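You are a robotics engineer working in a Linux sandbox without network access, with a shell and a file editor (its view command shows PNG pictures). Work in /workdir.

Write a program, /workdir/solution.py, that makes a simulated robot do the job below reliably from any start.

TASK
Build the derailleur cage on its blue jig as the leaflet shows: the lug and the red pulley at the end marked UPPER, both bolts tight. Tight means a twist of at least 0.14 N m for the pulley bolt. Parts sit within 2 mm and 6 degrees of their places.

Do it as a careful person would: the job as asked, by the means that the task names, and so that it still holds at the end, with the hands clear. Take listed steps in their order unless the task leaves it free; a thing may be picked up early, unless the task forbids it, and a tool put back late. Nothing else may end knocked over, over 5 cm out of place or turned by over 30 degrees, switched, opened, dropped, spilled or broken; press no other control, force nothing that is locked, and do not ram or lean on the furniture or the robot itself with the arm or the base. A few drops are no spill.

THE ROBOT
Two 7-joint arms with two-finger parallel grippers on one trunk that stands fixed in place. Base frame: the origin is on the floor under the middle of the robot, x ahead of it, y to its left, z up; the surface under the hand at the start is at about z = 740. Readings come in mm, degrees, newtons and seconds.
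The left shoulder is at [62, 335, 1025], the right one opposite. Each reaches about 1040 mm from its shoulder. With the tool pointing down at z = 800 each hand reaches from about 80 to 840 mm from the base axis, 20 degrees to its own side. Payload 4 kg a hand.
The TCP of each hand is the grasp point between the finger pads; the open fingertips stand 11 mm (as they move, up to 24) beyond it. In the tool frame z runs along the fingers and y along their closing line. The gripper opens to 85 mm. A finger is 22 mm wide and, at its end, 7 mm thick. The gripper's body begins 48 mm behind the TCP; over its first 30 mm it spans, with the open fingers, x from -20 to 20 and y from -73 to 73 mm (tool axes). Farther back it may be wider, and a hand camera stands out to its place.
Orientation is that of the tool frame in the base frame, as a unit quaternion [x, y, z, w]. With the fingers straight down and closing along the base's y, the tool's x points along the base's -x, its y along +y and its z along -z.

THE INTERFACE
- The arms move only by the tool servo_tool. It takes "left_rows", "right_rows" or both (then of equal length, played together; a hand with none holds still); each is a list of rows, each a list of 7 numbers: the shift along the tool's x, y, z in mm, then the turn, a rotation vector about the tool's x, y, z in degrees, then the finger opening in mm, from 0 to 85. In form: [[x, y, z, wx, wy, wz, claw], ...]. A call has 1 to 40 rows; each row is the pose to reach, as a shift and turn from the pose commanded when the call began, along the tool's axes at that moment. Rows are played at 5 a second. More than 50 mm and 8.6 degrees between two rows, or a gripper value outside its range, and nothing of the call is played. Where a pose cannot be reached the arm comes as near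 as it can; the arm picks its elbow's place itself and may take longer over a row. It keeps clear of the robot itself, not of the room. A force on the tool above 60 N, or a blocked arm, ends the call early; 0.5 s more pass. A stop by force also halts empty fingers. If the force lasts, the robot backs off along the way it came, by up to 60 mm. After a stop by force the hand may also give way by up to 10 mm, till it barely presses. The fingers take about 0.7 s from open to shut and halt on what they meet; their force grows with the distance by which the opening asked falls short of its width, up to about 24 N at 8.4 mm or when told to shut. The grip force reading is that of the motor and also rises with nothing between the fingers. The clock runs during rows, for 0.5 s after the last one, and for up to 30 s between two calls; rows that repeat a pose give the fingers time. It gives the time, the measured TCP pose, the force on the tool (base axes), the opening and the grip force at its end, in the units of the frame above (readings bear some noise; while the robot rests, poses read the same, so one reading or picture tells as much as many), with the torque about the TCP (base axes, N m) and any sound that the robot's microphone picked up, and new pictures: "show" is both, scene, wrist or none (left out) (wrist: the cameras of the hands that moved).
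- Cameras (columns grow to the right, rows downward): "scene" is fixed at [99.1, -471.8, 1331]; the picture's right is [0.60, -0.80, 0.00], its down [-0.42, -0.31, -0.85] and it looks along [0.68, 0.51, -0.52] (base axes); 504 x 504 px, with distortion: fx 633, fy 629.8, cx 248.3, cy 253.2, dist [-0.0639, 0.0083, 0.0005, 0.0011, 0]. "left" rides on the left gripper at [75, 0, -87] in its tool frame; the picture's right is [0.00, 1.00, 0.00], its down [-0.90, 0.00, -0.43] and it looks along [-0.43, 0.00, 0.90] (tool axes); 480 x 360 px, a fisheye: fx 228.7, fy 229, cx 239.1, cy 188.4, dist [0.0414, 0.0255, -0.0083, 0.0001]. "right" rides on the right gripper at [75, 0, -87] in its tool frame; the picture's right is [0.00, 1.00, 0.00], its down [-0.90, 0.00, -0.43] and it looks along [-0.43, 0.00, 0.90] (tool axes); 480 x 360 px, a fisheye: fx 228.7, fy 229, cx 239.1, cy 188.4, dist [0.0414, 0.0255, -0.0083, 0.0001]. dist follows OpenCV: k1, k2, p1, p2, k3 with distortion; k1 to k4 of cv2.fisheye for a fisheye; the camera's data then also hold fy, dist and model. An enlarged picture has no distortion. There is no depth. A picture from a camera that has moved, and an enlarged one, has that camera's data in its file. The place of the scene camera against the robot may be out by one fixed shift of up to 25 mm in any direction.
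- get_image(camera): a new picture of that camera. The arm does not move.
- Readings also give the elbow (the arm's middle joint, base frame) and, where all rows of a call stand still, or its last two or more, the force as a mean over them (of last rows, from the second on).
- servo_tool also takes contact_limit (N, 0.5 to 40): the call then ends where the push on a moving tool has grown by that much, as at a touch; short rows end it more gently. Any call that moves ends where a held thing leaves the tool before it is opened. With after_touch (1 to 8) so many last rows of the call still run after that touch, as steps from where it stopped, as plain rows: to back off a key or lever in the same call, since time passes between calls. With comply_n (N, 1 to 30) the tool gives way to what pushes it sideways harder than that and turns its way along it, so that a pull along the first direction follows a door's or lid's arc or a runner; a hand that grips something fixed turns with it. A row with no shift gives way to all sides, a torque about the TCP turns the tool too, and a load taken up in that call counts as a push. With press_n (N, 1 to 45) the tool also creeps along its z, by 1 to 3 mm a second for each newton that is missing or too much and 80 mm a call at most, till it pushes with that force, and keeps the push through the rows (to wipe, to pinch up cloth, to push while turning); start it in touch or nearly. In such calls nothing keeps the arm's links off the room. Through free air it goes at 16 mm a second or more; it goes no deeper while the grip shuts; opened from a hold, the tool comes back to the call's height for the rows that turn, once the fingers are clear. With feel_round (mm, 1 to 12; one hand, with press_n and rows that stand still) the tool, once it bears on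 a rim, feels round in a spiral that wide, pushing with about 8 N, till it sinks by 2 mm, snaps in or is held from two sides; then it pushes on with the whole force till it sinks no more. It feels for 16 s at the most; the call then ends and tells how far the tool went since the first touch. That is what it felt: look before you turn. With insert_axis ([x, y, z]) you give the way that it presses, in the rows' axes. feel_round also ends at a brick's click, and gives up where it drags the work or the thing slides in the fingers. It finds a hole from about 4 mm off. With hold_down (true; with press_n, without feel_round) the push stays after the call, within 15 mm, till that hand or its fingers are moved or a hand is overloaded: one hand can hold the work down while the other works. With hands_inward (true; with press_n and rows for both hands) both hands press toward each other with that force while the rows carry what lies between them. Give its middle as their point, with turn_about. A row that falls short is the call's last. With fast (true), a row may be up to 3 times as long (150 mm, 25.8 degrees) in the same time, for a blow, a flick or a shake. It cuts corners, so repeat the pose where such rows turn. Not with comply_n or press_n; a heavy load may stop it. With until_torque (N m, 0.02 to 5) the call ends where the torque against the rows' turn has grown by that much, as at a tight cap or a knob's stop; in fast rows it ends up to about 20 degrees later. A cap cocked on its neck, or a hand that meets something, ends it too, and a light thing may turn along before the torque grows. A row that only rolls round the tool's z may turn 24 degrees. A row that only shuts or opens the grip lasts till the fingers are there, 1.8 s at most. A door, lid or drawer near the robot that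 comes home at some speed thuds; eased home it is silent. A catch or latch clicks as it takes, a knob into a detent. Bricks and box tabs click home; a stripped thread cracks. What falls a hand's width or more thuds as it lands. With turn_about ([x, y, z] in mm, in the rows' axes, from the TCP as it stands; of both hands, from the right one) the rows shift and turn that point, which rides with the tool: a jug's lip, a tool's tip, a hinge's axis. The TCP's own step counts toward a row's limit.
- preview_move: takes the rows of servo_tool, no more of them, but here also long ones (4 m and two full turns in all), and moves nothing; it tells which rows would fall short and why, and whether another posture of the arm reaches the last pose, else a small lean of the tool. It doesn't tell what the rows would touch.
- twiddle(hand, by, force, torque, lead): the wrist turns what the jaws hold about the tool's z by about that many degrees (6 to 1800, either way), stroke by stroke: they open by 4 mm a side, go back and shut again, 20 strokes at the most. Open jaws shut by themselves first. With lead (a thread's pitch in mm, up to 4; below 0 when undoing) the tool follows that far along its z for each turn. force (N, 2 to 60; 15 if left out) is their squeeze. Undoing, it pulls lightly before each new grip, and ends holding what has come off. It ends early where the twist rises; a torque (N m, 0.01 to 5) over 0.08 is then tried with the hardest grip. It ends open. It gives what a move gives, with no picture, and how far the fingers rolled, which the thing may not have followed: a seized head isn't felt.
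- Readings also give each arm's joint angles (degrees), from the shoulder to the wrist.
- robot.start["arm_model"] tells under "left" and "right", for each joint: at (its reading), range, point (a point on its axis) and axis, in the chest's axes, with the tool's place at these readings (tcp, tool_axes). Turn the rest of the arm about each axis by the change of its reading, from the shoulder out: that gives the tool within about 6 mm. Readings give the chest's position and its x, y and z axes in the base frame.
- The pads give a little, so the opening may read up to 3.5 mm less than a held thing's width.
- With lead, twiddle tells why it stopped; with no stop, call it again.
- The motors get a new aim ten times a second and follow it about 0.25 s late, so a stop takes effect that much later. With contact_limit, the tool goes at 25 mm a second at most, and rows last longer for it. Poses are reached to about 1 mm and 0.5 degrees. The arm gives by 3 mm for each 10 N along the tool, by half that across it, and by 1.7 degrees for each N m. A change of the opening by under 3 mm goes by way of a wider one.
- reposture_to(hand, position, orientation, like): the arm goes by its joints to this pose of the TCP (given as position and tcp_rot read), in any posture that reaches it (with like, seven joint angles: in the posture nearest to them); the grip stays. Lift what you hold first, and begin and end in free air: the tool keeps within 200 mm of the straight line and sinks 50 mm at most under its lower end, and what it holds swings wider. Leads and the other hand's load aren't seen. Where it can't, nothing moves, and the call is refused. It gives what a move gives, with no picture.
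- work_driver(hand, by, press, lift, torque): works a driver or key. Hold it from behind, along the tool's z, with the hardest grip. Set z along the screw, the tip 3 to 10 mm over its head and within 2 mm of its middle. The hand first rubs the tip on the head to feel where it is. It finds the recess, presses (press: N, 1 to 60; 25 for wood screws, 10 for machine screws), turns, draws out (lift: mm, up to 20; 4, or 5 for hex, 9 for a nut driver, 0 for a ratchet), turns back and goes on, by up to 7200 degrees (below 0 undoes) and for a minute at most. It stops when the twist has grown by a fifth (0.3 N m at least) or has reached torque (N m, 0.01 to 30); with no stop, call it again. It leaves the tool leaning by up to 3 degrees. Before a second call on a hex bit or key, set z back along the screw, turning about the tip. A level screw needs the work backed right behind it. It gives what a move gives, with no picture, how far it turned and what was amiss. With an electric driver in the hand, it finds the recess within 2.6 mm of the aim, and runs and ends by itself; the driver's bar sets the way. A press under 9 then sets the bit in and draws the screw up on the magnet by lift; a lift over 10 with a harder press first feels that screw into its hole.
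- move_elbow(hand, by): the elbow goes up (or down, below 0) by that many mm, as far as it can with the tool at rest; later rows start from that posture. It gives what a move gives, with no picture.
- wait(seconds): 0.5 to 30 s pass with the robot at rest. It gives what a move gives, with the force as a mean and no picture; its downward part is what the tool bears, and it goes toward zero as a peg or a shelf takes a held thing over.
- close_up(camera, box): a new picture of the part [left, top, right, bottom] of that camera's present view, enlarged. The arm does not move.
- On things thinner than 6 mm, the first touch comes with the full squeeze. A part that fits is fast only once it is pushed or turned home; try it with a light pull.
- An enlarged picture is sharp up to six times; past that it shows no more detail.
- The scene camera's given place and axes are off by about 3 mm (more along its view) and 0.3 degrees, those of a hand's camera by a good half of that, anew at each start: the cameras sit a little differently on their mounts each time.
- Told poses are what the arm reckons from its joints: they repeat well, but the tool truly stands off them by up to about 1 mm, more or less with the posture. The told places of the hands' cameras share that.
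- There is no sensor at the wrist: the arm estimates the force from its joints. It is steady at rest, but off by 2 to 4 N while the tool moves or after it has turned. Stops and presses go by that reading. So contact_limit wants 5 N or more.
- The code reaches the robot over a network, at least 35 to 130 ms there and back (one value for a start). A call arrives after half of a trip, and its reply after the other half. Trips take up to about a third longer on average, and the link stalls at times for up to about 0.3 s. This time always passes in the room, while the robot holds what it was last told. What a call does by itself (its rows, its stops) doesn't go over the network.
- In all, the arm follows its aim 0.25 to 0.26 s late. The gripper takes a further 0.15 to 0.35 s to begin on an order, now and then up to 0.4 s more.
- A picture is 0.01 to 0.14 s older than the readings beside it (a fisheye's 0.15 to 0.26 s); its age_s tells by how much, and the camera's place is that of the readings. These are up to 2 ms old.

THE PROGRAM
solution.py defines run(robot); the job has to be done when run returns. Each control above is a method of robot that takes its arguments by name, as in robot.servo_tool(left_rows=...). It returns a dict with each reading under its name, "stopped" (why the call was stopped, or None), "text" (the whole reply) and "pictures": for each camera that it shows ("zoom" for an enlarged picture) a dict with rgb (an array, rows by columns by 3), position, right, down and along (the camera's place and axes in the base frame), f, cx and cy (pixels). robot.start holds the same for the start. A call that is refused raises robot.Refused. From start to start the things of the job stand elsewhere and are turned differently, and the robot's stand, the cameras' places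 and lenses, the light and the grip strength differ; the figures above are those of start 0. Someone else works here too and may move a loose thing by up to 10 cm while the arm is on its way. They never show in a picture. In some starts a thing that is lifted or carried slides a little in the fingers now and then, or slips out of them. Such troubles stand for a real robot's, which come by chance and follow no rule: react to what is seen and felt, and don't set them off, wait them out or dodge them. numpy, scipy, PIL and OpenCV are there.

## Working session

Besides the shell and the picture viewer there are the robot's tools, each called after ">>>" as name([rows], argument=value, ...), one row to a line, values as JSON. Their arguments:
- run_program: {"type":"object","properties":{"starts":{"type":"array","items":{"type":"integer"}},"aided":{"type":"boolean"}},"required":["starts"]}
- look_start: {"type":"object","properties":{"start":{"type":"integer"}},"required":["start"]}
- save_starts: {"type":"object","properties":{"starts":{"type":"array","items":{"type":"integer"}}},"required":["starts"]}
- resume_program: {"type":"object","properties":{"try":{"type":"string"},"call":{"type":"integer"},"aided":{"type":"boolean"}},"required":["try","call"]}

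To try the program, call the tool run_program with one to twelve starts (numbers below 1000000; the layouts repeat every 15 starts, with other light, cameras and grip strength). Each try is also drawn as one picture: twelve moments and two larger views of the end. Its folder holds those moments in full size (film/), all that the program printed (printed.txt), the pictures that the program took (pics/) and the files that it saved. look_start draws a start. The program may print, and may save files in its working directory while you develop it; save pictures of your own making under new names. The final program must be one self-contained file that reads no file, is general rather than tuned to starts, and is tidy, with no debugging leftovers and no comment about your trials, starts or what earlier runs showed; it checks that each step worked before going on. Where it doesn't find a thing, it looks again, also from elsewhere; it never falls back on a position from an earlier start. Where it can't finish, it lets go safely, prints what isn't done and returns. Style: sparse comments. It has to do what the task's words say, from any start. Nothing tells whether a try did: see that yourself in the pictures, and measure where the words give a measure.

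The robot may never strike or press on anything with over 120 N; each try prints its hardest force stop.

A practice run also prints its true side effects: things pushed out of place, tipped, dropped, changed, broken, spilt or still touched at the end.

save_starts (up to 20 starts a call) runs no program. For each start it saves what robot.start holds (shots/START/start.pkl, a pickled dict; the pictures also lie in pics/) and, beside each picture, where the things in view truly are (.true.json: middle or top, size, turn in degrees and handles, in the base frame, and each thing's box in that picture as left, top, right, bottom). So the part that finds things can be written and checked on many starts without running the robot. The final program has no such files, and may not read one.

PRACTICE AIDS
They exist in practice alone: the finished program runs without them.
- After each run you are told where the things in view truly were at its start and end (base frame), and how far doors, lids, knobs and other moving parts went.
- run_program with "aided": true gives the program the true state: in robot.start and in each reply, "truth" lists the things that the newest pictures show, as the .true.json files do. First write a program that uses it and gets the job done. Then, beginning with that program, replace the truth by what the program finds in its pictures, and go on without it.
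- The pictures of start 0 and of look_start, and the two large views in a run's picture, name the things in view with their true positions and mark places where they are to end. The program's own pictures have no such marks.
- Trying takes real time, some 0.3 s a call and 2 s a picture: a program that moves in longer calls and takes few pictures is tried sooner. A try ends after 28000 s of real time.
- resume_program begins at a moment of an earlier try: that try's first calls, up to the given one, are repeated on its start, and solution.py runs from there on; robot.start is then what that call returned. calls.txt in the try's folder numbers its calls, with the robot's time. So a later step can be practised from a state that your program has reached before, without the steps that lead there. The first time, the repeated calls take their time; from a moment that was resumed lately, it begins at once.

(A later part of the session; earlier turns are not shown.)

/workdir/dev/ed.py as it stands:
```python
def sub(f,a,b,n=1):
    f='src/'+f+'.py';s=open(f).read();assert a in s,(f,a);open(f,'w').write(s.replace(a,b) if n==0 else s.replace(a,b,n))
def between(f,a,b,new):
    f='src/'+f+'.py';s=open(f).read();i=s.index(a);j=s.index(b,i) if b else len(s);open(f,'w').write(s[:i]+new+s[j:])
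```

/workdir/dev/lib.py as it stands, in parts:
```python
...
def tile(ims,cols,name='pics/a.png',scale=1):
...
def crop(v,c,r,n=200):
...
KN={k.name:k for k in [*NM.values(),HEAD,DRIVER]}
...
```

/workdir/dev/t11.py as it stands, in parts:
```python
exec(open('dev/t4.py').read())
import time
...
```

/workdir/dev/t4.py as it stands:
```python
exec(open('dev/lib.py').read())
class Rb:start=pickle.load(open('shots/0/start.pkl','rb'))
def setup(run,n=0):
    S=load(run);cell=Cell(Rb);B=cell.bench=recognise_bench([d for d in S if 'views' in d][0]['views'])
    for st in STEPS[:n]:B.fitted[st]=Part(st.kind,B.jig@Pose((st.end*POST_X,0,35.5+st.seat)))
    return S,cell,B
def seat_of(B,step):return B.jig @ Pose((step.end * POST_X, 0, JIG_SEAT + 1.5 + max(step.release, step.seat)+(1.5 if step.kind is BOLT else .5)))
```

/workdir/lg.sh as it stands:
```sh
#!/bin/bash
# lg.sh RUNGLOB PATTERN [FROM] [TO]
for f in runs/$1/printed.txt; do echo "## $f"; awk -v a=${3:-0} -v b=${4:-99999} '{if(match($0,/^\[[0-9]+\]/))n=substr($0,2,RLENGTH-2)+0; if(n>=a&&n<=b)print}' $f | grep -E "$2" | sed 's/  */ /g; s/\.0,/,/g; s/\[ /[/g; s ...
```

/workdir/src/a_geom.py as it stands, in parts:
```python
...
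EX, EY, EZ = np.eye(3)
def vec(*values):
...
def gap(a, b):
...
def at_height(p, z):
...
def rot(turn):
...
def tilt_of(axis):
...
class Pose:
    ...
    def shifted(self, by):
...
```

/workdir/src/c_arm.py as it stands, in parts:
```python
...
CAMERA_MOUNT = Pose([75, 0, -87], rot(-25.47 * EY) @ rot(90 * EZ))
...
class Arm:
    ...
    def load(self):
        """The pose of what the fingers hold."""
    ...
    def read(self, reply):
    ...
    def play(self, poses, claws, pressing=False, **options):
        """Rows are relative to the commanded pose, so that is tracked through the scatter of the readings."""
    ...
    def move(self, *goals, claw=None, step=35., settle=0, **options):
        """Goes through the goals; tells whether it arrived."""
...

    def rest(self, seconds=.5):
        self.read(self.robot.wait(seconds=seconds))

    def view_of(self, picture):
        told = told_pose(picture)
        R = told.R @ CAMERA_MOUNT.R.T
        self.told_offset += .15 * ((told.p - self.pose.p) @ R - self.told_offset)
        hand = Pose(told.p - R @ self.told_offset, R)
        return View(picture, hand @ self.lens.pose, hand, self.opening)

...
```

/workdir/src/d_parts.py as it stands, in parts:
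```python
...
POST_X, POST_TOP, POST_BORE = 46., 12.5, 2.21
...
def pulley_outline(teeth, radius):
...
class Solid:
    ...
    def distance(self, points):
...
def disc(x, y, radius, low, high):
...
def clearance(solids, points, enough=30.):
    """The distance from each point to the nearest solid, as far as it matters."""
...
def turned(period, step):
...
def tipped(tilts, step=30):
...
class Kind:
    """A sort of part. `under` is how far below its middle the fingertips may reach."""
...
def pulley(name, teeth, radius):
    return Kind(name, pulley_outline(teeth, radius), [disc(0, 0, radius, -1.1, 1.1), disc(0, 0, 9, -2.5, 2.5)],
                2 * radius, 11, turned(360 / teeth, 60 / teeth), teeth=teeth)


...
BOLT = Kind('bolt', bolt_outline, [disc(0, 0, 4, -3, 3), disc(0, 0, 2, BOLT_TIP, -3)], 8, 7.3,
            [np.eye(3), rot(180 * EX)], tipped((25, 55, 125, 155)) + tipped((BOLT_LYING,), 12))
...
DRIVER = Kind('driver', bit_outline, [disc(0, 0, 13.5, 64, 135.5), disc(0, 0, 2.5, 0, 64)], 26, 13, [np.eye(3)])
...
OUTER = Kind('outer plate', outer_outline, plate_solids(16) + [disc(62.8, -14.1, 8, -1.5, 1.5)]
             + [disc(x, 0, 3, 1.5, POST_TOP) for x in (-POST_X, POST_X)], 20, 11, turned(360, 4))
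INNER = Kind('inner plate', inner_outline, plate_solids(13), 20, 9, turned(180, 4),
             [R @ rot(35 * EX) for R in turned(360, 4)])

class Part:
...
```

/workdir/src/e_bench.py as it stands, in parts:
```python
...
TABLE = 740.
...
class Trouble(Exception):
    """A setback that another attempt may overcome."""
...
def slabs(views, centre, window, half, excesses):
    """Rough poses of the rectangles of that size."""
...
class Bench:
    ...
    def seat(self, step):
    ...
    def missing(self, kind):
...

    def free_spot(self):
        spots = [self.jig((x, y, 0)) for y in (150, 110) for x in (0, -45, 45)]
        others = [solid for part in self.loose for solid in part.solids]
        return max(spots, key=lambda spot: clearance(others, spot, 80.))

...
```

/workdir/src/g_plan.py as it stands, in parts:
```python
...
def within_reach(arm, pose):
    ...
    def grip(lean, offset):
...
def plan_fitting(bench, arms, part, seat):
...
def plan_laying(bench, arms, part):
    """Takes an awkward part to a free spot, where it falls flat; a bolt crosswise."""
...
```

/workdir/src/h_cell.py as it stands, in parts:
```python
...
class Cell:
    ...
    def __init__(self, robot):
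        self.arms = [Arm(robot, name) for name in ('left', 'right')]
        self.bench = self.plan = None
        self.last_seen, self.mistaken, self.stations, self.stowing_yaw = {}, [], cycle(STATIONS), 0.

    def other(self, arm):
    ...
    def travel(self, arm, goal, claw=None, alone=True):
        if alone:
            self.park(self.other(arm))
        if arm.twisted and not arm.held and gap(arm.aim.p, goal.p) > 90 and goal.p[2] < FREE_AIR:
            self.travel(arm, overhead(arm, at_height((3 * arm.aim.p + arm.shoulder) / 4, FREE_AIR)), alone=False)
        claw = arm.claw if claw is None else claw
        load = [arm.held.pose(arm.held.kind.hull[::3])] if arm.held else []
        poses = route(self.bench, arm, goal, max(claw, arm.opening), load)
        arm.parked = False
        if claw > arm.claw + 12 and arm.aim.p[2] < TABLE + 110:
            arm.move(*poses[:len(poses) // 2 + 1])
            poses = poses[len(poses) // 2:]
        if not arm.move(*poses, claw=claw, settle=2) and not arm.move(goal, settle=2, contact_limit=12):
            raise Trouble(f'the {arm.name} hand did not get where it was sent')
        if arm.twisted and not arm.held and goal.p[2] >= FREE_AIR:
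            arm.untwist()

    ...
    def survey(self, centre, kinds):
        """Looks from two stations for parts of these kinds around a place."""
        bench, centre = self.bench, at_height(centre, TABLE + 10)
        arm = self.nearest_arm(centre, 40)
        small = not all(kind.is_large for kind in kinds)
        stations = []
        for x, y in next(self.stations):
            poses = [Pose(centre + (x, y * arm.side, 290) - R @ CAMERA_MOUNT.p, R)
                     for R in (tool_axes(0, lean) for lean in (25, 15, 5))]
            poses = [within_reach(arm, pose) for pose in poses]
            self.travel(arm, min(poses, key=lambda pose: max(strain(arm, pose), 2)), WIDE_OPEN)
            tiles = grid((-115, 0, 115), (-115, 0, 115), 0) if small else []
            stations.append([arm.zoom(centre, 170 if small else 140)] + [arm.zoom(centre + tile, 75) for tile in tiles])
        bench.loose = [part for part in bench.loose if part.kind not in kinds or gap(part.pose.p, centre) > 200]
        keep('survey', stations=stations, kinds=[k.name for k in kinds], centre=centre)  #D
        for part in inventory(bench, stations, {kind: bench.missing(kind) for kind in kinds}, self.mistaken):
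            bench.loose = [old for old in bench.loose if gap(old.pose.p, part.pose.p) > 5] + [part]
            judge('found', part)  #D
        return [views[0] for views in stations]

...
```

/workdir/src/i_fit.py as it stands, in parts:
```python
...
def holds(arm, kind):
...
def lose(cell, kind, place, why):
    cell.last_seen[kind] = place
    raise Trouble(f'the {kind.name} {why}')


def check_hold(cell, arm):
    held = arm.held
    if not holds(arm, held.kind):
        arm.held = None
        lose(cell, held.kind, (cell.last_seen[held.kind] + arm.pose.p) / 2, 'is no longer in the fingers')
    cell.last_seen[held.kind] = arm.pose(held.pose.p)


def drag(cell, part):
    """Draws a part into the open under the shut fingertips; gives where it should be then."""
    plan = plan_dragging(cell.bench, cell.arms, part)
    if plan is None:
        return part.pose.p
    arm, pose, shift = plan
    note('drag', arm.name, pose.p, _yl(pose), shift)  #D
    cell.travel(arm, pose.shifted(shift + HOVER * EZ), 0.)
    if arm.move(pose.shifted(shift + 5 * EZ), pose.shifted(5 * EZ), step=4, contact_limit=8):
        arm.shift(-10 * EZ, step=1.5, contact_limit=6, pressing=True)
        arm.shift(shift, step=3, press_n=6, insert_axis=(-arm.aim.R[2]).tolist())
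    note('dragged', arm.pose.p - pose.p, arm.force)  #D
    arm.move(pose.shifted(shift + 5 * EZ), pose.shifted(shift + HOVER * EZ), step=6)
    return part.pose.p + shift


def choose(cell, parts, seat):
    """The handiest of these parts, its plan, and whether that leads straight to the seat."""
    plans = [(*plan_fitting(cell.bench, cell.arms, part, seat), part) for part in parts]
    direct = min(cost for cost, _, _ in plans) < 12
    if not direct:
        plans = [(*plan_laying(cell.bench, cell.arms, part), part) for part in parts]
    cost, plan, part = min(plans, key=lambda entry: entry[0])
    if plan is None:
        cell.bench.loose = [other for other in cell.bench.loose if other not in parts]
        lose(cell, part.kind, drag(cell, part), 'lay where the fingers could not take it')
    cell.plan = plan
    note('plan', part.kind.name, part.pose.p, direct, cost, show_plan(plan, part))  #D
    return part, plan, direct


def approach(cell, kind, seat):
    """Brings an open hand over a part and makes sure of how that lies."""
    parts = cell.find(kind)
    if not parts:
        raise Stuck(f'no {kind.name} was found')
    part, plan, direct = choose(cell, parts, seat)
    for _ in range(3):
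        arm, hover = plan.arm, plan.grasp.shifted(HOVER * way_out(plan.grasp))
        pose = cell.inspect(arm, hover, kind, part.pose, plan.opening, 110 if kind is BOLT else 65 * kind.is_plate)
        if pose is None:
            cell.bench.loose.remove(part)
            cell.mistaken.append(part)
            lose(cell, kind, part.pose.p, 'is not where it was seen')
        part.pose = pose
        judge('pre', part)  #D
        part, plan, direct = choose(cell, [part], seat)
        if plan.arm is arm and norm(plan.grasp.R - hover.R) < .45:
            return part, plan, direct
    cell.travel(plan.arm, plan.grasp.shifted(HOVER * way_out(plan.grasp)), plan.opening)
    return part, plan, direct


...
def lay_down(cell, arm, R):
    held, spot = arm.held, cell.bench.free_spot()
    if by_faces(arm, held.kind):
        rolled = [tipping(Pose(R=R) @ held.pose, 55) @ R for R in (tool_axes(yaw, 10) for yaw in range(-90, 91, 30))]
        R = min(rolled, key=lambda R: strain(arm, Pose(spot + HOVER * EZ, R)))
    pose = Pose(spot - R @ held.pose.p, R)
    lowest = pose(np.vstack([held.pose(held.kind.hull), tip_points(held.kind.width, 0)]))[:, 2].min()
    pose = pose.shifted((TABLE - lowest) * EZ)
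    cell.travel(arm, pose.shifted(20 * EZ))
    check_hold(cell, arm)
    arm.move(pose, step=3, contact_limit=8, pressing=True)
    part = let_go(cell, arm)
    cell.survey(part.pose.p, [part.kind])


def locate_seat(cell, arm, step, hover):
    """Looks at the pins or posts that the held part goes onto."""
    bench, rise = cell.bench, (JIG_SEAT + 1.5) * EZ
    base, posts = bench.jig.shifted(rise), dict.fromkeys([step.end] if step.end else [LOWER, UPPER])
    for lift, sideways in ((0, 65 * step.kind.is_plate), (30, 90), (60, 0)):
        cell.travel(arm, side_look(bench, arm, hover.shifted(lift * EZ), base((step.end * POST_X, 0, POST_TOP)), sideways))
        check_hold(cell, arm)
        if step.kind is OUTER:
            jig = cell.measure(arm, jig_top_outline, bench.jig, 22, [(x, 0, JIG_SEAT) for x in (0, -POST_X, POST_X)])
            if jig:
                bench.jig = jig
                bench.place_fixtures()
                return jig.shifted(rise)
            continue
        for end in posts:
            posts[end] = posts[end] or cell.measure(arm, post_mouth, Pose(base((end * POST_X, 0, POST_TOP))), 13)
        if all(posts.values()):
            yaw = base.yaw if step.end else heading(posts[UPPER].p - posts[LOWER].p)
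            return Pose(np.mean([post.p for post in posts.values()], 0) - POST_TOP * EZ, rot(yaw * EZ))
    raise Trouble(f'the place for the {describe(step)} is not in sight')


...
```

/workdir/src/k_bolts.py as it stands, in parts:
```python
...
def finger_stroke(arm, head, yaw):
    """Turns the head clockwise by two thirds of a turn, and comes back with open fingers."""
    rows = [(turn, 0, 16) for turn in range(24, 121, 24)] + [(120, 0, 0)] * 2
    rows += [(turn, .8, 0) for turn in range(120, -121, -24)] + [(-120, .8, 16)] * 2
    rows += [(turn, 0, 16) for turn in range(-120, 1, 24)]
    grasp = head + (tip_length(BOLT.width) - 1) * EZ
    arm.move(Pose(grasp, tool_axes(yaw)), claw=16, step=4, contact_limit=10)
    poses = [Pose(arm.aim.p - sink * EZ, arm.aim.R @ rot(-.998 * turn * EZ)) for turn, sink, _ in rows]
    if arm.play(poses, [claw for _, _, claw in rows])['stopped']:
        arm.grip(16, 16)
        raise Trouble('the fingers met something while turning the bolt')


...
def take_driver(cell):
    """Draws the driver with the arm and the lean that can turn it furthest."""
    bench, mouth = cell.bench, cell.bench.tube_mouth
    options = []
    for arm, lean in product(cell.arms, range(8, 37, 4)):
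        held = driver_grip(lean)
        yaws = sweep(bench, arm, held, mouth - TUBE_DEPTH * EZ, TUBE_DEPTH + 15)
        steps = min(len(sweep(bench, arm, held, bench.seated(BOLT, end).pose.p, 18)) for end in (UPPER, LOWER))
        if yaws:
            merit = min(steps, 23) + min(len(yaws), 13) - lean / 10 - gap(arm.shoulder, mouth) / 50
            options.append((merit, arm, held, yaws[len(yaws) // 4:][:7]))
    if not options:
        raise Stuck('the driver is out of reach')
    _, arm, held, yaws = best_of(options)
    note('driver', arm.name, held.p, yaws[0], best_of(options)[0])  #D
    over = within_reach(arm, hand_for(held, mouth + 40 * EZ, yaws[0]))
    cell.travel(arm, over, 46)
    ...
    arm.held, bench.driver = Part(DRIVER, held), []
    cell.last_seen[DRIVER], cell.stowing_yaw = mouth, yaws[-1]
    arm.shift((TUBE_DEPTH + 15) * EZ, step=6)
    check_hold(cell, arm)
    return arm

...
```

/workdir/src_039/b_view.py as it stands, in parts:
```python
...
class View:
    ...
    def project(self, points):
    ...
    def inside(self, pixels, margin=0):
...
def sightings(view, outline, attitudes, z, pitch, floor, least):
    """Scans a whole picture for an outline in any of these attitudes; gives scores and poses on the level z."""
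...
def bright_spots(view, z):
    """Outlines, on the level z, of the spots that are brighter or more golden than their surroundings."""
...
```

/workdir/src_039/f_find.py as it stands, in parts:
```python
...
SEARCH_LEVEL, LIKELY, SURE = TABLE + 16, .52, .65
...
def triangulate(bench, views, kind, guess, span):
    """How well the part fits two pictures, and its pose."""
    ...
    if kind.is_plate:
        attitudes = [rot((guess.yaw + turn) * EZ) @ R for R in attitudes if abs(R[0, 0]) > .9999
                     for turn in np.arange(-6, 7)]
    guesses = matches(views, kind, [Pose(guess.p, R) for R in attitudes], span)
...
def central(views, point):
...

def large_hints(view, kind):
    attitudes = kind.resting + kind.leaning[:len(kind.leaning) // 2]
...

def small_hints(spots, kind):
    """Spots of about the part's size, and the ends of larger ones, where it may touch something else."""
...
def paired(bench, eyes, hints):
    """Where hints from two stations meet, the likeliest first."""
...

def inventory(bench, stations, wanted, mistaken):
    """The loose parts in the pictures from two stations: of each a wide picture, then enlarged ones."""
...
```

```bash
cd /workdir && W=140 ./lg.sh '044_start47' '.' 270 2400 | grep -v 'elbow\|seen dust' | head -90
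```

```text
## runs/044_start47/printed.txt
[270] stopped in row 11 (right hand): touch
[270] gauged -0.8 [-1.8 -0.2 1.9]
[273] lowered 0 [0.31 0.37 10.25] (9 13.35 10.6) [-1. -0.5 -0.2] 19.5
[279] inspect dust shield [0.25 0.33 0.51] 0.0 0.73
[279] T seated dust shield [588 26 785.0] err [-0.6 0.5 0. ] tilt 0 0 yaw 0 -73.0
[279] ===== fitting the dust shield at LOWER 52.92
[302] T found dust shield [584 4 778.0] err [-0.1 -0.8 1.5] tilt 0 0 yaw 0 -154.0
[302] drag left [583.88 -3.59 805.55] (-90 15) [-60.62 -35. 0. ]
[306] stopped in row 7 (left hand): touch
[307] dragged [-56.58 -34.01 -38.95] [3.3 3.5 4.9]
Setback: the dust shield lay where the fingers could not take it.
[313] inspect dust shield [-3. -0.92 -0.62] 0.0 0.34
[317] inspect dust shield [-2.74 -0.73 -1.04] 0.0 0.38
[321] inspect dust shield [-1.15 -1.63 1.68] 0.0 0.75
[321] T seated dust shield [587 25 785.0] err [-1. -0.5 1.2] tilt 0 0 yaw 0 -78.0
[326] inspect purple pulley [-1.06 -1.71 1.42] 0.0 0.85
[326] T seated purple pulley [589 -66 781.0] err [-1.3 -1.3 1.6] tilt 0 0 yaw 20 28.0
[393] T found dust shield [587 25 785.0] err [-1. -0.7 0.8] tilt 0 0 yaw 0 -78.0
[393] plan dust shield [586.02 24.31 785.77] True 2.58 left pick(60 5) drop(-30 5) local[-0. -0. -2.2] open 28 False
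[397] inspect dust shield [0.09 1.27 -0.25] 0.0 0.85
[397] T pre dust shield [587 25 785.0] err [-0.9 0.6 0.5] tilt 0 0 yaw 0 -78.0
[397] plan dust shield [586.11 25.58 785.53] True 2.6 left pick(30 0) drop(-30 0) local[0. 0. -2.8] open 28 False
[401] inspect dust shield [0.31 -1.02 -0.09] 0.0 0.76
[401] T pre dust shield [587 25 785.0] err [-0.6 -0.4 0.4] tilt 0 0 yaw 0 -78.0
[401] plan dust shield [586.42 24.56 785.43] True 2.7 left pick(-120 0) drop(-30 0) local[-0. -0. -2.8] open 28 False
[405] inspect dust shield [-2.08 -0.47 0.86] 0.0 0.83
[405] T pre dust shield [587 25 785.0] err [-2.7 -0.9 1.3] tilt 0 0 yaw 0 -78.0
[405] plan dust shield [584.34 24.09 786.3 ] True 2.17 left pick(30 10) drop(-30 10) local[0. 0. -1.8] open 28 False
[409] gripped 0.0 [-0.8 -0.7 4.7] [1.06 -0.63 3.04] [-0.07 -0.02 22.32]
Setback: the fingers missed the dust shield.
[415] inspect dust shield [-3.87 -0.75 0.64] 0.0 0.35
[419] inspect dust shield [-4.32 -0.34 -2.1 ] 0.0 0.37
[423] inspect dust shield [0.89 -0.94 1.18] 0.0 0.75
[423] T seated dust shield [589 26 785.0] err [-0.9 -0.8 0.7] tilt 0 0 yaw 0 -78.0
[428] inspect purple pulley [-2.62 -1.36 1.26] 0.0 0.84
[428] T seated purple pulley [587 -66 781.0] err [-0.8 -1. 1.5] tilt 0 0 yaw 19 26.0
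[586] untwisted right [-25.7 12.1 1.1 99.7 -0.2 68.3 26.9]
Giving up: no dust shield was found.
Not done: fitting the dust shield at LOWER; fitting the inner plate; fitting the bolt at UPPER; screwing in the bolt at UPPER; fitting the b
. .
```

```bash
cd /workdir && cat > dev/t18.py <<'E'
exec(open('dev/t4.py').read())
run,n0=sys.argv[1],int(sys.argv[2]);c=vec(*map(float,sys.argv[3:6]));r=float(sys.argv[6])
S=[d for d in load(run) if d['tag']=='survey' and d['n']>=n0]
ims=[]
for d in S[:int(os.environ.get('K',8))]:
    for st in d['stations']:
        v=central(st[1:] or st,c)
        if v.inside(v.project(c)):
            w=crop(v,c,r,200);im=w.rgb.copy();cv2.putText(im,str(d['n']),(3,13),0,.45,(255,255,0),1);ims.append(im)
tile(ims,min(len(ims),6))
E
python3 dev/t18.py 044_start47 300 564 -1 749 45
```

```text
(no output)
```

View /workdir/pics/a.png

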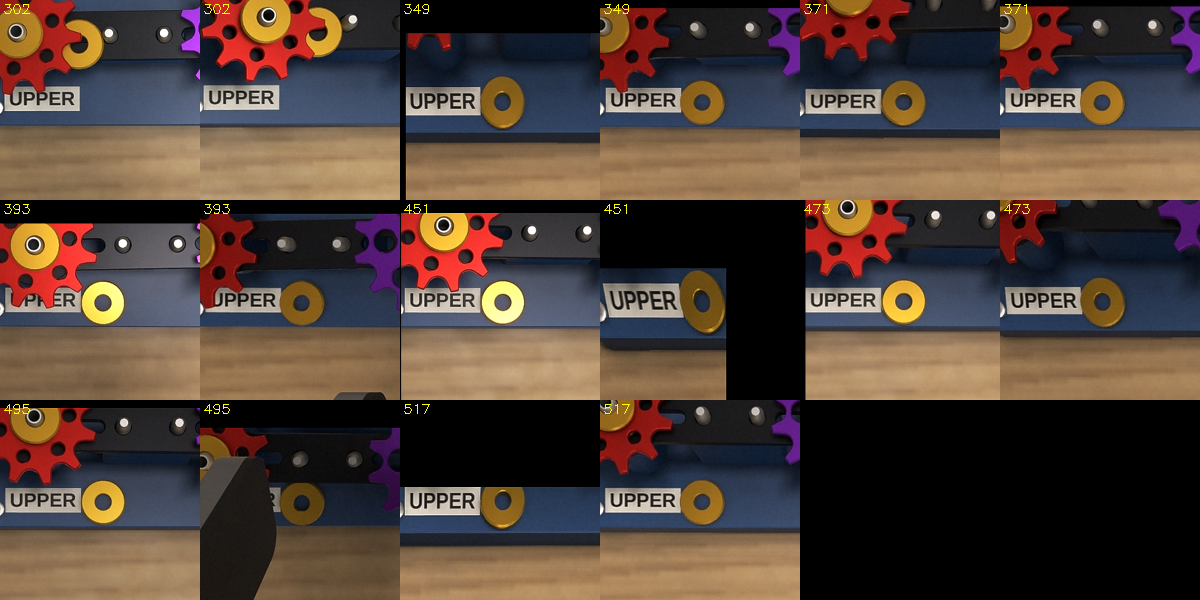

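```bash
cd /workdir && W=150 ./lg.sh '044_start31' '.' 280 2400 | grep -v 'elbow' | head -70
```

```text
## runs/044_start31/printed.txt
[286] seen inner plate [435.13 25.77 741.5 ] 0.0 122.59 0.92
[286] T found inner plate [435 26 741.0] err [0.1 -0.2 0.5] tilt 0 0 yaw 123 -57.0
[286] plan inner plate [435.13 25.77 741.5 ] True 3.71 left pick(-57 0) drop(-90 0) local[-0. 0. -1.1] open 28 True
[290] inspect inner plate [-0.15 -0.03 0. ] 0.0 0.76
[290] T pre inner plate [435 26 741.0] err [-0. -0.3 0.5] tilt 0 0 yaw 123 -57.0
[290] plan inner plate [434.97 25.74 741.5 ] True 3.02 left pick(-57 0) drop(-90 0) local[0. -0. -1.1] open 28 True
[294] gripped 19.8 [-0.3 -0.4 5.6] [0.13 -0.64 -0.63] [-0.15 0.01 23.2 ]
[296] stopped in row 10 (left hand): the held thing left the tool; the commanded pose is now the measured one
Setback: the left hand did not get where it was sent.
Setback: the inner plate is no longer in the fingers.
[303] seen inner plate [358.07 -2.53 741.5 ] 0.0 87.44 0.21
[307] seen inner plate [356.59 63.55 769.59] 32.33 -89.43 0.07
[307] seen inner plate [352.68 -9.06 769.06] 0.0 88.94 0.07
[311] seen inner plate [714.51 -4.86 779.81] 34.44 88.82 0.26
[311] seen inner plate [735.4 15.07 738.42] 41.65 90.75 0.38
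[311] seen inner plate [713.46 19.76 791.04] 34.35 90.3 0.21
[311] seen inner plate [737.85 40.87 734.08] 40.28 91.34 0.4
[311] seen inner plate [550.74 42.66 754.09] 30.36 152.47 0.24
[311] seen inner plate [710.7 62.84 791.08] 41.55 89.38 0.22
[311] seen inner plate [755.56 75.54 712.86] 38.21 89.33 0.41
[311] seen inner plate [721.23 91.87 771.47] 41.61 90.68 0.28
[311] seen inner plate [737.35 109.15 745.53] 38.76 91.1 0.44
[311] seen inner plate [728.59 112.89 761.13] 39.38 91.13 0.26
[311] seen inner plate [644.86 67.86 741.5 ] 0.0 80.39 0.26
[315] seen inner plate [362.84 36.96 741.5 ] 0.0 89.16 0.28
[319] seen inner plate [753.38 147.01 739.51] 35.88 90.89 0.43
[319] seen inner plate [700.04 193.52 748.46] 32.03 80.67 0.27
[319] seen inner plate [704.59 264.96 742.95] 35.7 94.34 0.36
[319] seen inner plate [700.83 234.73 744.79] 42.89 98.05 0.37
[319] seen inner plate [733.65 167.7 770.99] 43.23 89.45 0.21
[319] seen inner plate [747.43 149.41 751.04] 40.08 91.08 0.26
[320] left hand out of reach approached as far as the arm can: row 9 (row 9: joint 1 4 at its end (1 is at the shoulder); short by 8.0 mm and 0.0 degr
[321] left hand out of reach approached as far as the arm can: row 1 (row 1: joint 1 4 at its end (1 is at the shoulder); short by 18.0 mm and 0.0 deg
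Setback: the left hand did not get where it was sent.
[323] untwisted left [38.5 4.5 -19.1 122.8 7.5 50.5 -62.4]
[326] seen inner plate [356.75 21.53 769.2 ] 35.63 -89.91 0.07
[326] seen inner plate [355.39 64.72 764.71] 43.88 90.23 0.09
[326] seen inner plate [353.22 6.44 769.41] 0.0 88.67 0.05
[330] seen inner plate [557.28 43.95 751.07] 24.14 -20.28 0.62
[330] seen inner plate [350.22 83.21 741.5 ] 0.0 88.04 0.27
[330] seen inner plate [527.54 -14.88 741.5 ] 0.0 91.72 0.35
[330] T found inner plate [553 43 766.0] err [4.3 1. -14.9] tilt 24 154 yaw -20 -25.0
[330] plan inner plate [557.28 43.95 751.07] True 11.06 left pick(162 -37) drop(90 -35) local[7.5 -0. -0.2] open 28 True
[334] inspect inner plate [-3.78 4.49 -3.36] 0.0 0.24
Setback: the inner plate is not where it was seen.
[339] inspect dust shield [-0.44 -0.62 0.79] 0.0 0.94
[339] T seated dust shield [587 -16 785.0] err [-0.5 0.2 0.3] tilt 0 0 yaw 0 -33.0
[343] inspect dust shield [-0.88 -0.32 -7.21] 0.0 0.68
Setback: the dust shield at UPPER has come off.
[348] inspect red pulley [1.69 -2.42 -1.22] 0.0 0.1
[352] inspect red pulley [2.89 -1.35 -5.56] 0.0 0.1
Setback: the red pulley at UPPER has come off.
[356] inspect bush [-0.48 -0.14 0.77] 0.0 0.77
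[356] T seated bush [589 77 781.0] err [0.1 -0.7 1. ] tilt 0 0 yaw 0 -79.0
[365] seen red pulley [579.8 111.08 742.5 ] 0.0 7.19 0.45
[391] seen red pulley [579.57 111.26 746.19] 0.0 7.12 0.46
[391] seen red pulley [579.42 111.88 753.77] 0.0 7.1 0.44
[395] seen red pulley [579.71 111.41 742.5 ] 0.0 7.25 0.32
[421] seen red pulley [579.22 111.37 747.14] 0.0 6.49 0.41
Giving up: no red pulley was found.
Not done: fitting the inner plate; fitting the bolt at UPPER; screwing in the bolt at UPPER; fitting the bolt at LOWER; screwing in the bolt at LOWER;
. .
```

```bash
cd /workdir && K=3 python3 dev/t18.py 044_start31 300 575 70 749 90
```

```text
(no output)
```

View /workdir/pics/a.png

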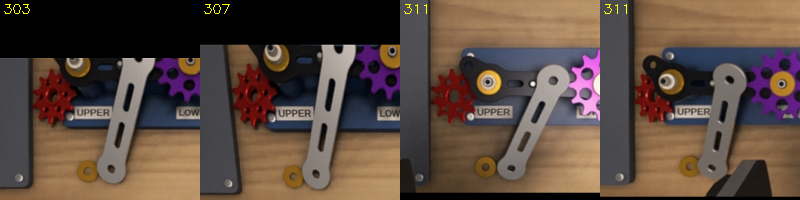

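```bash
cd /workdir && for d in runs/03[5-9]_* runs/04[0-4]_*; do awk -v d=$(basename $d) '{if(match($0,/^\[[0-9]+\]/))n=substr($0,1,RLENGTH); if($0~/=====/)s=$3" "$5" "$6" "$7" "$8; if($0~/no longer in the fingers/)print d,n,s}' $d/printed.txt; done | awk '{k=$1" "$3$4$5$6$7} k!=p{print} {p=k}' | cut -c1-70; ls -d runs/03[5-9]_* runs/04[0-4]_* | wc -l; W=170 ./lg.sh '044_start32' 'Setb|=====|plan|gripped|twist|tight' 400 2400 | awk '{if($2=="plan"){p=$0; next} if(p!=""&&$2=="gripped"){print p}; print}' | cut -c1-130
```

```text
035_start4 [326] fitting dust shield at LOWER
035_start8 [238] fitting dust shield at LOWER
036_start9 [857] dust at LOWER  
039_start22 [236] fitting inner plate 69.29 
039_start25 [251] fitting inner plate 56.32 
039_start29 [250] fitting inner plate 56.65 
044_start31 [176] fitting purple pulley at LOWER
044_start31 [296] fitting inner plate 59.75 
044_start46 [199] fitting dust shield at UPPER
044_start47 [74] fitting dust shield at UPPER
62
## runs/044_start32/printed.txt
[428] twist [0.17 -0.02 0.01 -0.13 0.13 0.14 0.2 0.15 0.49 0.39] [0.44 0.23 0.24 0.34 0.28 0.4 ] 0.32
A bolt is tight at about 0.32 N m.
[436] ===== tightening the bolt at UPPER 63.49
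[481] twist [0.03 0.05 -0.01 -0.16 0.04 -0.17 -0.16 -0.09 -0.04 -0.06 -0.3 -0.2 -0.33 -0.12 -0.07 -0.15 -0.25 -0.05 -0.25 -0.1 -0.
[547] twist [0.13 0.16 0.22 0.2 0.15 0.14 0.38 0.2 0.19 0.2 0.13 0.1 0.07 0.26 0.04 0.25 0.27 0.11 0.08 0.12 0.11 0.15 0.08 0.19 0
[598] twist [-0.05 0.02 -0.05 0.03 -0.05 -0.18 -0.04 0.02 -0.16 -0.1 -0.08 -0.03 -0.09 0.02 -0.11 -0.02 -0.26 -0.23 -0.15 -0.1 -0.
[664] twist [-0.1 0.06 -0.02 0.03 0.03 -0.05 -0.49 -0.1 -0.08 -0.13 0.03 -0.27 -0.07 -0.12 -0.14 -0.17 -0.16 -0.21 -0.04 0.03 -0.0
[719] twist [-0.01 -0.11 0.01 -0.03 -0.01 -0.07 -0.08 -0.05 -0.17 -0.17 -0.13 -0.3 -0.06 -0.09 -0.18 -0.09 -0.12 -0.06 0.16 -0.07 
A bolt is tight at about 0.27 N m.
[727] ===== putting the driver back 67.18
[739] ===== checking the cage 67.44
The cage is built and both bolts are tight.
```

```bash
cd /workdir && W=260 ./lg.sh '044_*' '\] twist' | sed 's/twist \[[^]]*\]/twist/' 
```

```text
## runs/044_start31/printed.txt
## runs/044_start32/printed.txt
[428] twist [0.44 0.23 0.24 0.34 0.28 0.4 ] 0.32
[481] twist [0.01 -0.14 -0.06] -0.06
[547] twist [-0.09 0.03 -0.11] -0.06
[598] twist [-0.17 0.25 0.05] 0.04
[664] twist [0.06 -0.14 0.12] 0.01
[719] twist [0.41 0.24 0.2 0.43 0.12 0.21] 0.27
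## runs/044_start42/printed.txt
## runs/044_start46/printed.txt
[596] twist [-0.15 0.06 0.1 ] 0.0
[647] twist [0. 0.07 -0.08] -0.0
[699] twist [-0.04 -0.09 0.07] -0.02
[764] twist [0.06 0.12 -0.02] 0.05
[816] twist [0.08 -0.02 0.05] 0.04
[877] twist [0. -0.01 0.02] 0.0
[932] twist [-0.08 -0.09 -0.11] -0.09
[987] twist [-0.11 0.09 -0.09] -0.04
[1044] twist [0.17 0.16 -0.06] 0.09
[1093] twist [0.63 0.74 0.72] 0.7
[1137] twist [0.64 0.56 0.59] 0.6
## runs/044_start47/printed.txt
## runs/044_start48/printed.txt
[437] twist [0.2 0.25 0.26 0.25 0.36 0.14] 0.24
[497] twist [0.22 0.02 0.24 0.09 0.25 0.12] 0.16
[544] twist [0.34 0.39 0.15 0.21 0.2 0.19] 0.25
[560] twist [0.41 0.35 0.43] 0.4
[629] twist [0.23 0.62 0.15 0.28 0.24 0.42] 0.32
## runs/044_start52/printed.txt
[921] twist [0.2 0.17 0.06 -0.08] 0.09
[970] twist [0.26 0.18 0.47 0.12 0.08 0.14] 0.21
[979] twist [0.59 0.67 0.77] 0.68
[1023] twist [0.66 0.63 0.49] 0.59
## runs/044_start53/printed.txt
[449] twist [0.4 0.29 0.58] 0.42
[514] twist [0.36 0.26 0.28 0.31 0.25 0.19] 0.27
## runs/044_start55/printed.txt
[667] twist [0.28 0.27 0.3 0.52 0.17 0.42] 0.33
[711] twist [0.47 0.59 0.63] 0.56
## runs/044_start57/printed.txt
[405] twist [0.56 0.56 0.62] 0.58
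[444] twist [0.46 0.61 0.63] 0.57
```

```bash
cd /workdir && W=170 ./lg.sh '044_start46' 'T head|=====|Setb' 330 1100;  W=170 ./lg.sh '044_start46' 'turn \[' 500 1100 | cut -c1-150 | head -40
```

```text
## runs/044_start46/printed.txt
[335] ===== fitting the dust shield at LOWER 131.92
Setback: the fingers missed the dust shield.
[392] ===== fitting the inner plate 184.0
[434] ===== fitting the bolt at UPPER 192.63
[457] ===== screwing in the bolt at UPPER 195.93
[461] T head bolt [588 76 792.0] err [-0.3 0.1 -1.1] tilt 0 0 yaw 0 -63.0
[488] T head bolt [588 76 787.0] err [0.2 -0.5 0.3] tilt 0 0 yaw 0 -58.0
[488] ===== fitting the bolt at LOWER 196.5
[511] ===== screwing in the bolt at LOWER 199.37
[517] T head bolt [588 -16 792.0] err [0.3 -0.6 -2.1] tilt 0 0 yaw 0 164.0
Setback: the fingers met something while turning the bolt.
[533] T head bolt [589 -16 789.0] err [0.8 0. -0.7] tilt 0 0 yaw 0 -156.0
[533] ===== tightening the bolt at LOWER 199.76
Setback: a bolt does not come tight.
## runs/044_start46/printed.txt
[545] turn [0.1 -0. 2.6] [1.7 -1. 0.9] (out -89 0 774) (pul -156 0 782) (hex -41 0 797)
[550] turn [-0.4 -0.3 -0.1] [-1. -1.3 0.5] (out -89 0 774) (pul -156 0 782) (hex -41 0 797)
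[555] turn [0.1 0.1 -0.9] [-2. 1.1 1.2] (out -89 0 774) (pul -156 0 782) (hex -41 0 796)
[560] turn [0.1 0.3 -0.1] [0.2 -1.4 1. ] (out -89 0 774) (pul -157 0 782) (hex -41 0 796)
[601] turn [-1.5 -0.7 3.6] [0.4 -1.5 -0.1] (out -90 0 774) (pul 114 0 782) (hex -156 0 799)
[611] turn [0.2 0.7 -2. ] [-0.7 1.8 0.4] (out -90 0 774) (pul 114 0 782) (hex -41 0 793)
[653] turn [-0. -1.3 5.7] [1. -0.8 0.7] (out -89 0 774) (pul -4 0 781) (hex -155 0 799)
[663] turn [0.2 -0.8 2.8] [0.4 -1. 1.4] (out -89 0 774) (pul -4 0 781) (hex -40 0 796)
[704] turn [0. -0.3 1.5] [-0.4 -0.4 1.6] (out -91 0 774) (pul -119 0 781) (hex -155 0 798)
[714] turn [0.2 0.4 -3.5] [3.4 0.6 0.5] (out -91 0 774) (pul -121 0 781) (hex -40 0 793)
[719] turn [-0.2 1.2 0.3] [1.5 1.2 0.3] (out -91 0 774) (pul -121 0 781) (hex -40 1 793)
[724] turn [-0.4 -1. 2.9] [2.4 -0.3 -0.6] (out -91 0 774) (pul -121 0 781) (hex -40 0 796)
[729] turn [0.1 0.4 -3.1] [0. -1.7 -0.6] (out -91 0 774) (pul -121 0 781) (hex -40 0 793)
[770] turn [-0.2 0.2 5.7] [-1.2 -0.7 1.7] (out -89 0 774) (pul 120 0 781) (hex -155 0 798)
[780] turn [0. 0.3 -0.3] [-0.1 -1.8 2.4] (out -89 0 774) (pul 120 0 781) (hex -40 0 796)
[821] turn [1.3 -0.8 2.1] [-0.5 -1.1 3.1] (out -89 0 774) (pul 0 0 780) (hex -155 1 797)
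[831] turn [-0.2 -0.3 -3.3] [-0.1 -1.4 -2.3] (out -89 0 774) (pul 0 0 780) (hex -40 0 792)
[836] turn [-0.3 1.1 -0.1] [0.4 2.4 -2.5] (out -89 0 774) (pul -1 0 780) (hex -40 0 792)
[841] turn [0. 0.4 0.8] [-2. 3.3 0.8] (out -89 3 773) (pul -1 3 781) (hex -40 0 793)
[882] turn [1.6 -1.3 4.5] [1.2 -0.7 1.5] (out -89 0 774) (pul -122 0 780) (hex -155 2 797)
[892] turn [-0.1 0.5 1.9] [-1.9 0.3 0. ] (out -89 0 774) (pul -122 0 780) (hex -40 0 795)
[897] turn [-0.2 0.1 -2.9] [-0.8 -0.1 -1. ] (out -90 0 774) (pul -123 0 780) (hex -40 0 792)
[937] turn [1.5 0.1 5.4] [0.1 -2.4 -1.4] (out -89 0 774) (pul 122 0 780) (hex -154 0 797)
[947] turn [0.3 -0. -0.4] [-0.4 1.4 2.2] (out -89 0 774) (pul 122 0 780) (hex -40 0 795)
[952] turn [-0.6 0.8 -3. ] [0.4 1.7 0.7] (out -89 0 774) (pul 120 0 780) (hex -40 0 792)
[992] turn [-0. 0.6 5.6] [0.2 2.2 1.1] (out -89 0 774) (pul 4 0 780) (hex -154 0 797)
[1004] turn [0.3 0.3 0.1] [-1.7 -2.2 -0.1] (out -89 0 774) (pul 4 0 780) (hex -40 0 795)
[1009] turn [0.5 0. -3.2] [-2.2 0.2 2.7] (out -89 0 774) (pul -2 0 780) (hex -40 0 791)
[1049] turn [0.4 0.1 5.3] [0. -1. 1.3] (out -89 0 774) (pul -118 0 779) (hex -154 0 796)
[1059] turn [-0.1 0. -3.5] [-0.4 -0.2 3.1] (out -89 0 774) (pul -120 0 779) (hex -39 0 791)
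[1064] turn [-0.1 0.6 -0.1] [1.9 1.7 -0.4] (out -89 0 774) (pul -120 0 779) (hex -39 0 791)
[1099] turn [1.1 1.6 -0.1] [4.2 9.6 6.7] (out -91 1 774) (pul 163 1 779) (hex -112 2 791)
```

```bash
cd /workdir && W=170 ./lg.sh '044_start32' 'T head' 200 1100;  W=170 ./lg.sh '044_start32' 'turn \[' 436 1100 | cut -c1-150 | head -16
```

```text
## runs/044_start32/printed.txt
[311] T head bolt [587 26 792.0] err [0. -0.3 -0.9] tilt 0 0 yaw 0 -83.0
[338] T head bolt [587 26 787.0] err [0. -0.5 -0.9] tilt 0 0 yaw 0 -70.0
[366] T head bolt [589 -66 792.0] err [0.3 0.8 0.4] tilt 0 0 yaw 0 -136.0
[393] T head bolt [588 -66 787.0] err [0.8 0.8 -0.3] tilt 0 0 yaw 0 -124.0
## runs/044_start32/printed.txt
[445] turn [-0. -0.7 2.9] [0. -1.5 0.4] (out -90 0 774) (pul -71 0 779) (hex -20 1 794)
[486] turn [0.6 -0.3 5.1] [1.1 -0.3 -2.6] (out -91 0 774) (pul -71 0 779) (hex -135 0 799)
[496] turn [0.4 0.1 -1. ] [-3.6 0.5 1.5] (out -91 0 774) (pul -71 0 779) (hex -21 1 793)
[501] turn [0. -0.2 0.8] [0.1 -0.2 1.2] (out -91 0 774) (pul -71 0 779) (hex -21 1 794)
[506] turn [-0.3 0.6 0.1] [-0.2 1.4 1.4] (out -91 0 774) (pul -71 0 779) (hex -21 1 794)
[511] turn [-0.1 -0.9 0. ] [0.5 -0.4 0. ] (out -91 0 774) (pul -71 0 779) (hex -21 1 794)
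[552] turn [-0.6 -0.2 5.5] [0.8 0.4 -2. ] (out -91 0 774) (pul -71 0 779) (hex -136 0 800)
[562] turn [-0.1 0.3 -0.1] [-0.3 -0.4 1. ] (out -91 0 774) (pul -71 0 779) (hex -20 0 794)
[603] turn [0.3 0.8 5.2] [0.6 -0.5 -1.4] (out -91 0 774) (pul -72 0 779) (hex -135 0 799)
[613] turn [0.2 0.9 -1. ] [0.6 0.1 0.6] (out -91 0 774) (pul -72 0 779) (hex -21 0 793)
[618] turn [0.1 -0.9 1.1] [0. -0.2 -0.4] (out -91 0 774) (pul -72 0 779) (hex -21 0 794)
[623] turn [-0.2 0.4 0. ] [0.1 -0.4 1.3] (out -91 0 774) (pul -72 0 779) (hex -21 0 794)
[628] turn [-0.2 0.2 -0. ] [-0.6 1.6 0.4] (out -91 0 774) (pul -72 0 779) (hex -20 0 794)
[669] turn [0.3 0.8 -1. ] [-0.6 1.2 -2.5] (out -90 0 774) (pul -70 0 779) (hex -136 0 793)
[679] turn [0. 0.7 -0.2] [-0.8 2.4 1.1] (out -90 0 774) (pul -70 0 779) (hex -20 0 794)
```

```bash
cd /workdir && rm -rf src_044 && cp -r src src_044 && cat > /tmp/e.py <<'E'
exec(open('dev/ed.py').read())
between('f_find','def large_hints','def small_hints','''def scanned(views, kind, attitudes):
    pitch, least = (kind.reach / 45, .22) if kind.is_large else (.45, .4)
    hits = [hit for view in views
            for hit in sightings(view, kind.outline, attitudes, SEARCH_LEVEL, pitch, kind.contrast, least)]
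    return sorted(hits, key=lambda hit: -hit[0])[:12 if kind.is_large else 40]


''')
between('f_find','def inventory',None,'''def rounds_of_hints(stations, spots, kind):
    """The quick hints from each station first, then the thorough ones."""
    if kind.is_large:
        for attitudes in (kind.resting, kind.leaning):
            yield [scanned(views[:1], kind, attitudes) for views in stations]
    else:
        yield [small_hints(seen, kind) for seen in spots]
        yield [scanned(views[1:], kind, kind.resting[:1]) for views in stations]


def candidates(bench, stations, spots, kind, known, tried):
    """Yields scores and parts, keeping off the known solids and the places that were tried."""
    for hints in rounds_of_hints(stations, spots, kind):
        enough = len(tried) + 12
        for guess in paired(bench, [views[0].pose.p for views in stations], hints):
            if (len(tried) == enough or any(gap(guess.p, place) < 3 for place in tried)
                    or clearance(bench.fixed, guess.p) < -6 or bench.holds_one_at(kind, guess.p)
                    or clearance(known, guess.p + np.outer(np.arange(-3, 12), EZ)).min() < .5):
                continue
            tried.append(guess.p)
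            views = [views[0] if kind.is_large else central(views[1:], guess.p) for views in stations]
            score, pose = triangulate(bench, views, kind, guess, 3 + kind.reach / 20)
            note('   seen', kind.name, pose.p, tilt_of(pose.axis), pose.yaw, score)  #D
            if score > LIKELY and clearance(bench.fixed + known, pose.p) > 0 and not bench.holds_one_at(kind, pose.p):
                yield score, Part(kind, pose)


def inventory(bench, stations, kinds, mistaken):
    """The loose parts in the pictures from two stations: of each a wide picture, then enlarged ones.

    Any small ring looks much like a bolt on its head, so the other kinds take precedence over bolts."""
    spots = [[spot for view in views[1:] for spot in bright_spots(view, SEARCH_LEVEL)] for views in stations]
    others = [*bench.fitted.values(), *(part for part in bench.loose if part.kind not in (*kinds, BOLT))]
    known = bench.screws + [solid for part in others for solid in part.solids]
    found = []
    for kind in kinds:
        wrong, wanted = [part.pose.p for part in mistaken if part.kind is kind], bench.missing(kind)
        twice_wrong = [place for place in wrong if sum(gap(place, other) < 3 for other in wrong) > 1]
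        for score, part in candidates(bench, stations, spots, kind, known, twice_wrong):
            found.append((score + .2 * kind.is_large - .16 * (kind is BOLT), part))
            if score > SURE:
                known += part.solids
                wanted -= 1
            if wanted == 0:
                break
    parts = []
    for _, part in sorted(found, key=lambda entry: -entry[0]):
        apart = all(clearance(other.solids, at_height(part.pose.p, other.pose.p[2])) > 0 for other in parts)
        if apart and sum(other.kind is part.kind for other in parts) < bench.missing(part.kind):
            parts.append(part)
    return parts


''')
sub('f_find',"if abs(R[0, 0]) > .9999\n","if abs(R[1, 0]) < 1e-6\n")
sub('h_cell',"{kind: bench.missing(kind) for kind in kinds}, self.mistaken","kinds, self.mistaken")
sub('e_bench',"    def free_spot(self):",'''    def holds_one_at(self, kind, point):
        return any(part.kind is kind and gap(part.pose.p, point) < 7 for part in self.fitted.values())

    def covers(self, part):
        """Whether another part is in the way of lifting this one."""
        others = [solid for other in (*self.fitted.values(), *self.loose) if other is not part for solid in other.solids]
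        return clearance(others, part.pose(part.kind.hull) + np.arange(6, 45)[:, None, None] * EZ).min() < -.8

    def free_spot(self):''')
sub('d_parts','''    return Kind(name, pulley_outline(teeth, radius), [disc(0, 0, radius, -1.1, 1.1), disc(0, 0, 9, -2.5, 2.5)],
                2 * radius, 11, turned(360 / teeth, 60 / teeth), teeth=teeth)
''','''    resting = turned(360 / teeth, 60 / teeth)
    return Kind(name, pulley_outline(teeth, radius), [disc(0, 0, radius, -1.1, 1.1), disc(0, 0, 9, -2.5, 2.5)],
                2 * radius, 11, resting, [tip @ R for tip in tipped((18, 42), 60) for R in resting], teeth)
''')
sub('d_parts','''for x in (-POST_X, POST_X)], 20, 11, turned(360, 4))''','''for x in (-POST_X, POST_X)], 20, 11, turned(360, 4),
             [R @ rot(turn) for turn in (35 * EX, -35 * EX, 20 * EY, -20 * EY) for R in turned(360, 4)])''')
sub('d_parts','[R @ rot(35 * EX) for R in turned(360, 4)]','[R @ rot(turn) for turn in (35 * EX, 20 * EY) for R in turned(360, 4)]')
sub('h_cell','''        if not arm.move(*poses, claw=claw, settle=2) and not arm.move(goal, settle=2, contact_limit=12):
            raise Trouble(f'the {arm.name} hand did not get where it was sent')
''','''        arrived = arm.move(*poses, claw=claw, settle=2)
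        if arm.held:
            check_hold(self, arm)
        if not arrived and not arm.move(goal, settle=2, contact_limit=12):
            raise Trouble(f'the {arm.name} hand did not get where it was sent')
''')
sub('h_cell','''            poses = [Pose(centre + (x, y * arm.side, 290) - R @ CAMERA_MOUNT.p, R)
                     for R in (tool_axes(0, lean) for lean in (25, 15, 5))]
            poses = [within_reach(arm, pose) for pose in poses]
''','''            eye = centre + (max(x, 390 - centre[0]), y * arm.side, 290)
            poses = [within_reach(arm, Pose(eye - R @ CAMERA_MOUNT.p, R))
                     for R in (tool_axes(0, lean) for lean in (25, 15, 5))]
''')
sub('i_fit','''    cell.last_seen[kind] = place
    raise Trouble''','''    cell.bench.loose = [part for part in cell.bench.loose if part.kind is not kind]
    cell.last_seen[kind] = place
    raise Trouble''')
between('i_fit','def check_hold','def drag','''def check_hold(cell, arm):
    kind = arm.held.kind
    if not holds(arm, kind):
        arm.held = None
        lose(cell, kind, arm.pose.p, 'is no longer in the fingers')


''')
between('i_fit','def choose','    cell.plan = plan','''def choose(cell, parts, seat):
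    """The handiest of these parts, its plan, and whether that leads straight to the seat."""
    bench = cell.bench
    free = [part for part in parts if part not in bench.loose or not bench.covers(part)]
    plans = [(*plan_fitting(bench, cell.arms, part, seat), part) for part in free]
    direct = any(cost < 12 for cost, _, _ in plans)
    if not direct:
        plans = [(*plan_laying(bench, cell.arms, part), part) for part in free]
    cost, plan, part = min(plans, key=lambda entry: entry[0], default=(np.inf, None, parts[0]))
    if plan is None:
        lose(cell, part.kind, drag(cell, part), 'lay where the fingers could not take it')
''')
sub('i_fit','''    part, plan, direct = choose(cell, parts, seat)
    for _''','''    in_the_way = [part for part in parts if cell.bench.slabs[0].distance(at_height(part.pose.p, TABLE)) < 15]
    part, plan, direct = choose(cell, in_the_way or parts, seat)
    for _''')
sub('i_fit','''            cell.bench.loose.remove(part)
            cell.mistaken''','''            cell.mistaken''')
sub('i_fit','''    cell.bench.loose.remove(part)
    cell.last_seen[kind] = part.pose.p
''','''    cell.bench.loose.remove(part)
''')
sub('i_fit','''    cell.travel(arm, pose.shifted(20 * EZ))
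    check_hold(cell, arm)
''','''    cell.travel(arm, pose.shifted(20 * EZ))
''')
sub('i_fit',''', sideways))
        check_hold(cell, arm)
''',''', sideways))
''')
sub('k_bolts','''    if arm.play(poses, [claw for _, _, claw in rows])['stopped']:
        arm.grip(16, 16)
        raise Trouble('the fingers met something while turning the bolt')
''','''    reply = arm.play(poses, [claw for _, _, claw in rows])
    if reply['stopped']:
        arm.grip(16, 16)
        if 'left the tool' not in reply['text']:
            raise Trouble('the fingers met something while turning the bolt')
''')
sub('k_bolts',"    cell.last_seen[DRIVER], cell.stowing_yaw = mouth, yaws[-1]\n","    cell.stowing_yaw = yaws[-1]\n")
between('c_arm','    def rest(','    def view_of','')
E
python3 /tmp/e.py && cat > dev/t19.py <<'E'
exec(open('dev/t4.py').read())
import time
V=int(os.environ.get('V',0))
if not V:
    def note(*a):pass
for a in sys.argv[1:]:
    run,nfit,ns=a.split(':');S,cell,B=setup(run,int(nfit))
    for d in S:
        if d['tag']=='survey' and str(d['n']) in ns.split(','):
            t=time.time();ks=[KN[k] for k in (os.environ['KS'].split(',') if 'KS' in os.environ else d['kinds'])]
            P=inventory(B,d['stations'],ks,[])
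            print(run,d['n'],round(time.time()-t),'s',[(p.kind.name[:4],*np.round(p.pose.p).astype(int).tolist(),round(tilt_of(p.pose.axis))) for p in P])
E
(python3 dev/t19.py 044_start52:0:38 044_start42:0:38 044_start47:8:302,349,371,393,473 & python3 dev/t19.py 044_start31:9:303,307,311,326,330 044_start31:5:365,391,395,421; wait)
```

```text
044_start52 38 18 s [('red ', 659, -115, 763, 0), ('purp', 659, -194, 763, 0), ('dust', 576, -136, 761, 0), ('dust', 576, -175, 761, 0), ('dust', 576, -98, 761, 0), ('bush', 610, -195, 763, 0), ('dust', 576, -213, 761, 0), ('bush', 712, -111, 751, 0), ('bolt', 679, -60, 752, 0), ('bolt', 807, -116, 752, 0)]
044_start42 38 14 s [('red ', 709, -116, 763, 0), ('purp', 709, -194, 763, 0), ('dust', 627, -137, 761, 0), ('dust', 627, -175, 761, 0), ('bush', 661, -196, 763, 0), ('dust', 626, -98, 761, 0), ('bush', 661, -115, 763, 0), ('dust', 626, -213, 761, 0), ('bolt', 852, -117, 752, 0), ('bolt', 810, -24, 752, 0)]
044_start47 302 3 s [('dust', 584, 3, 779, 0)]
044_start47 349 1 s [('dust', 563, -2, 747, 0)]
044_start47 371 1 s [('dust', 563, -2, 747, 0)]
044_start47 393 2 s [('dust', 563, -2, 747, 0)]
044_start47 473 5 s [('dust', 563, -2, 747, 0)]
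044_start31 303 4 s []
044_start31 307 3 s []
044_start31 311 9 s [('inne', 551, 43, 768, 23)]
044_start31 326 4 s []
044_start31 330 1 s [('inne', 554, 42, 765, 25)]
044_start31 365 7 s [('red ', 579, 112, 748, 17)]
044_start31 391 7 s [('red ', 579, 112, 749, 19)]
044_start31 395 7 s [('red ', 579, 111, 748, 17)]
044_start31 421 8 s [('red ', 579, 112, 749, 19)]
```

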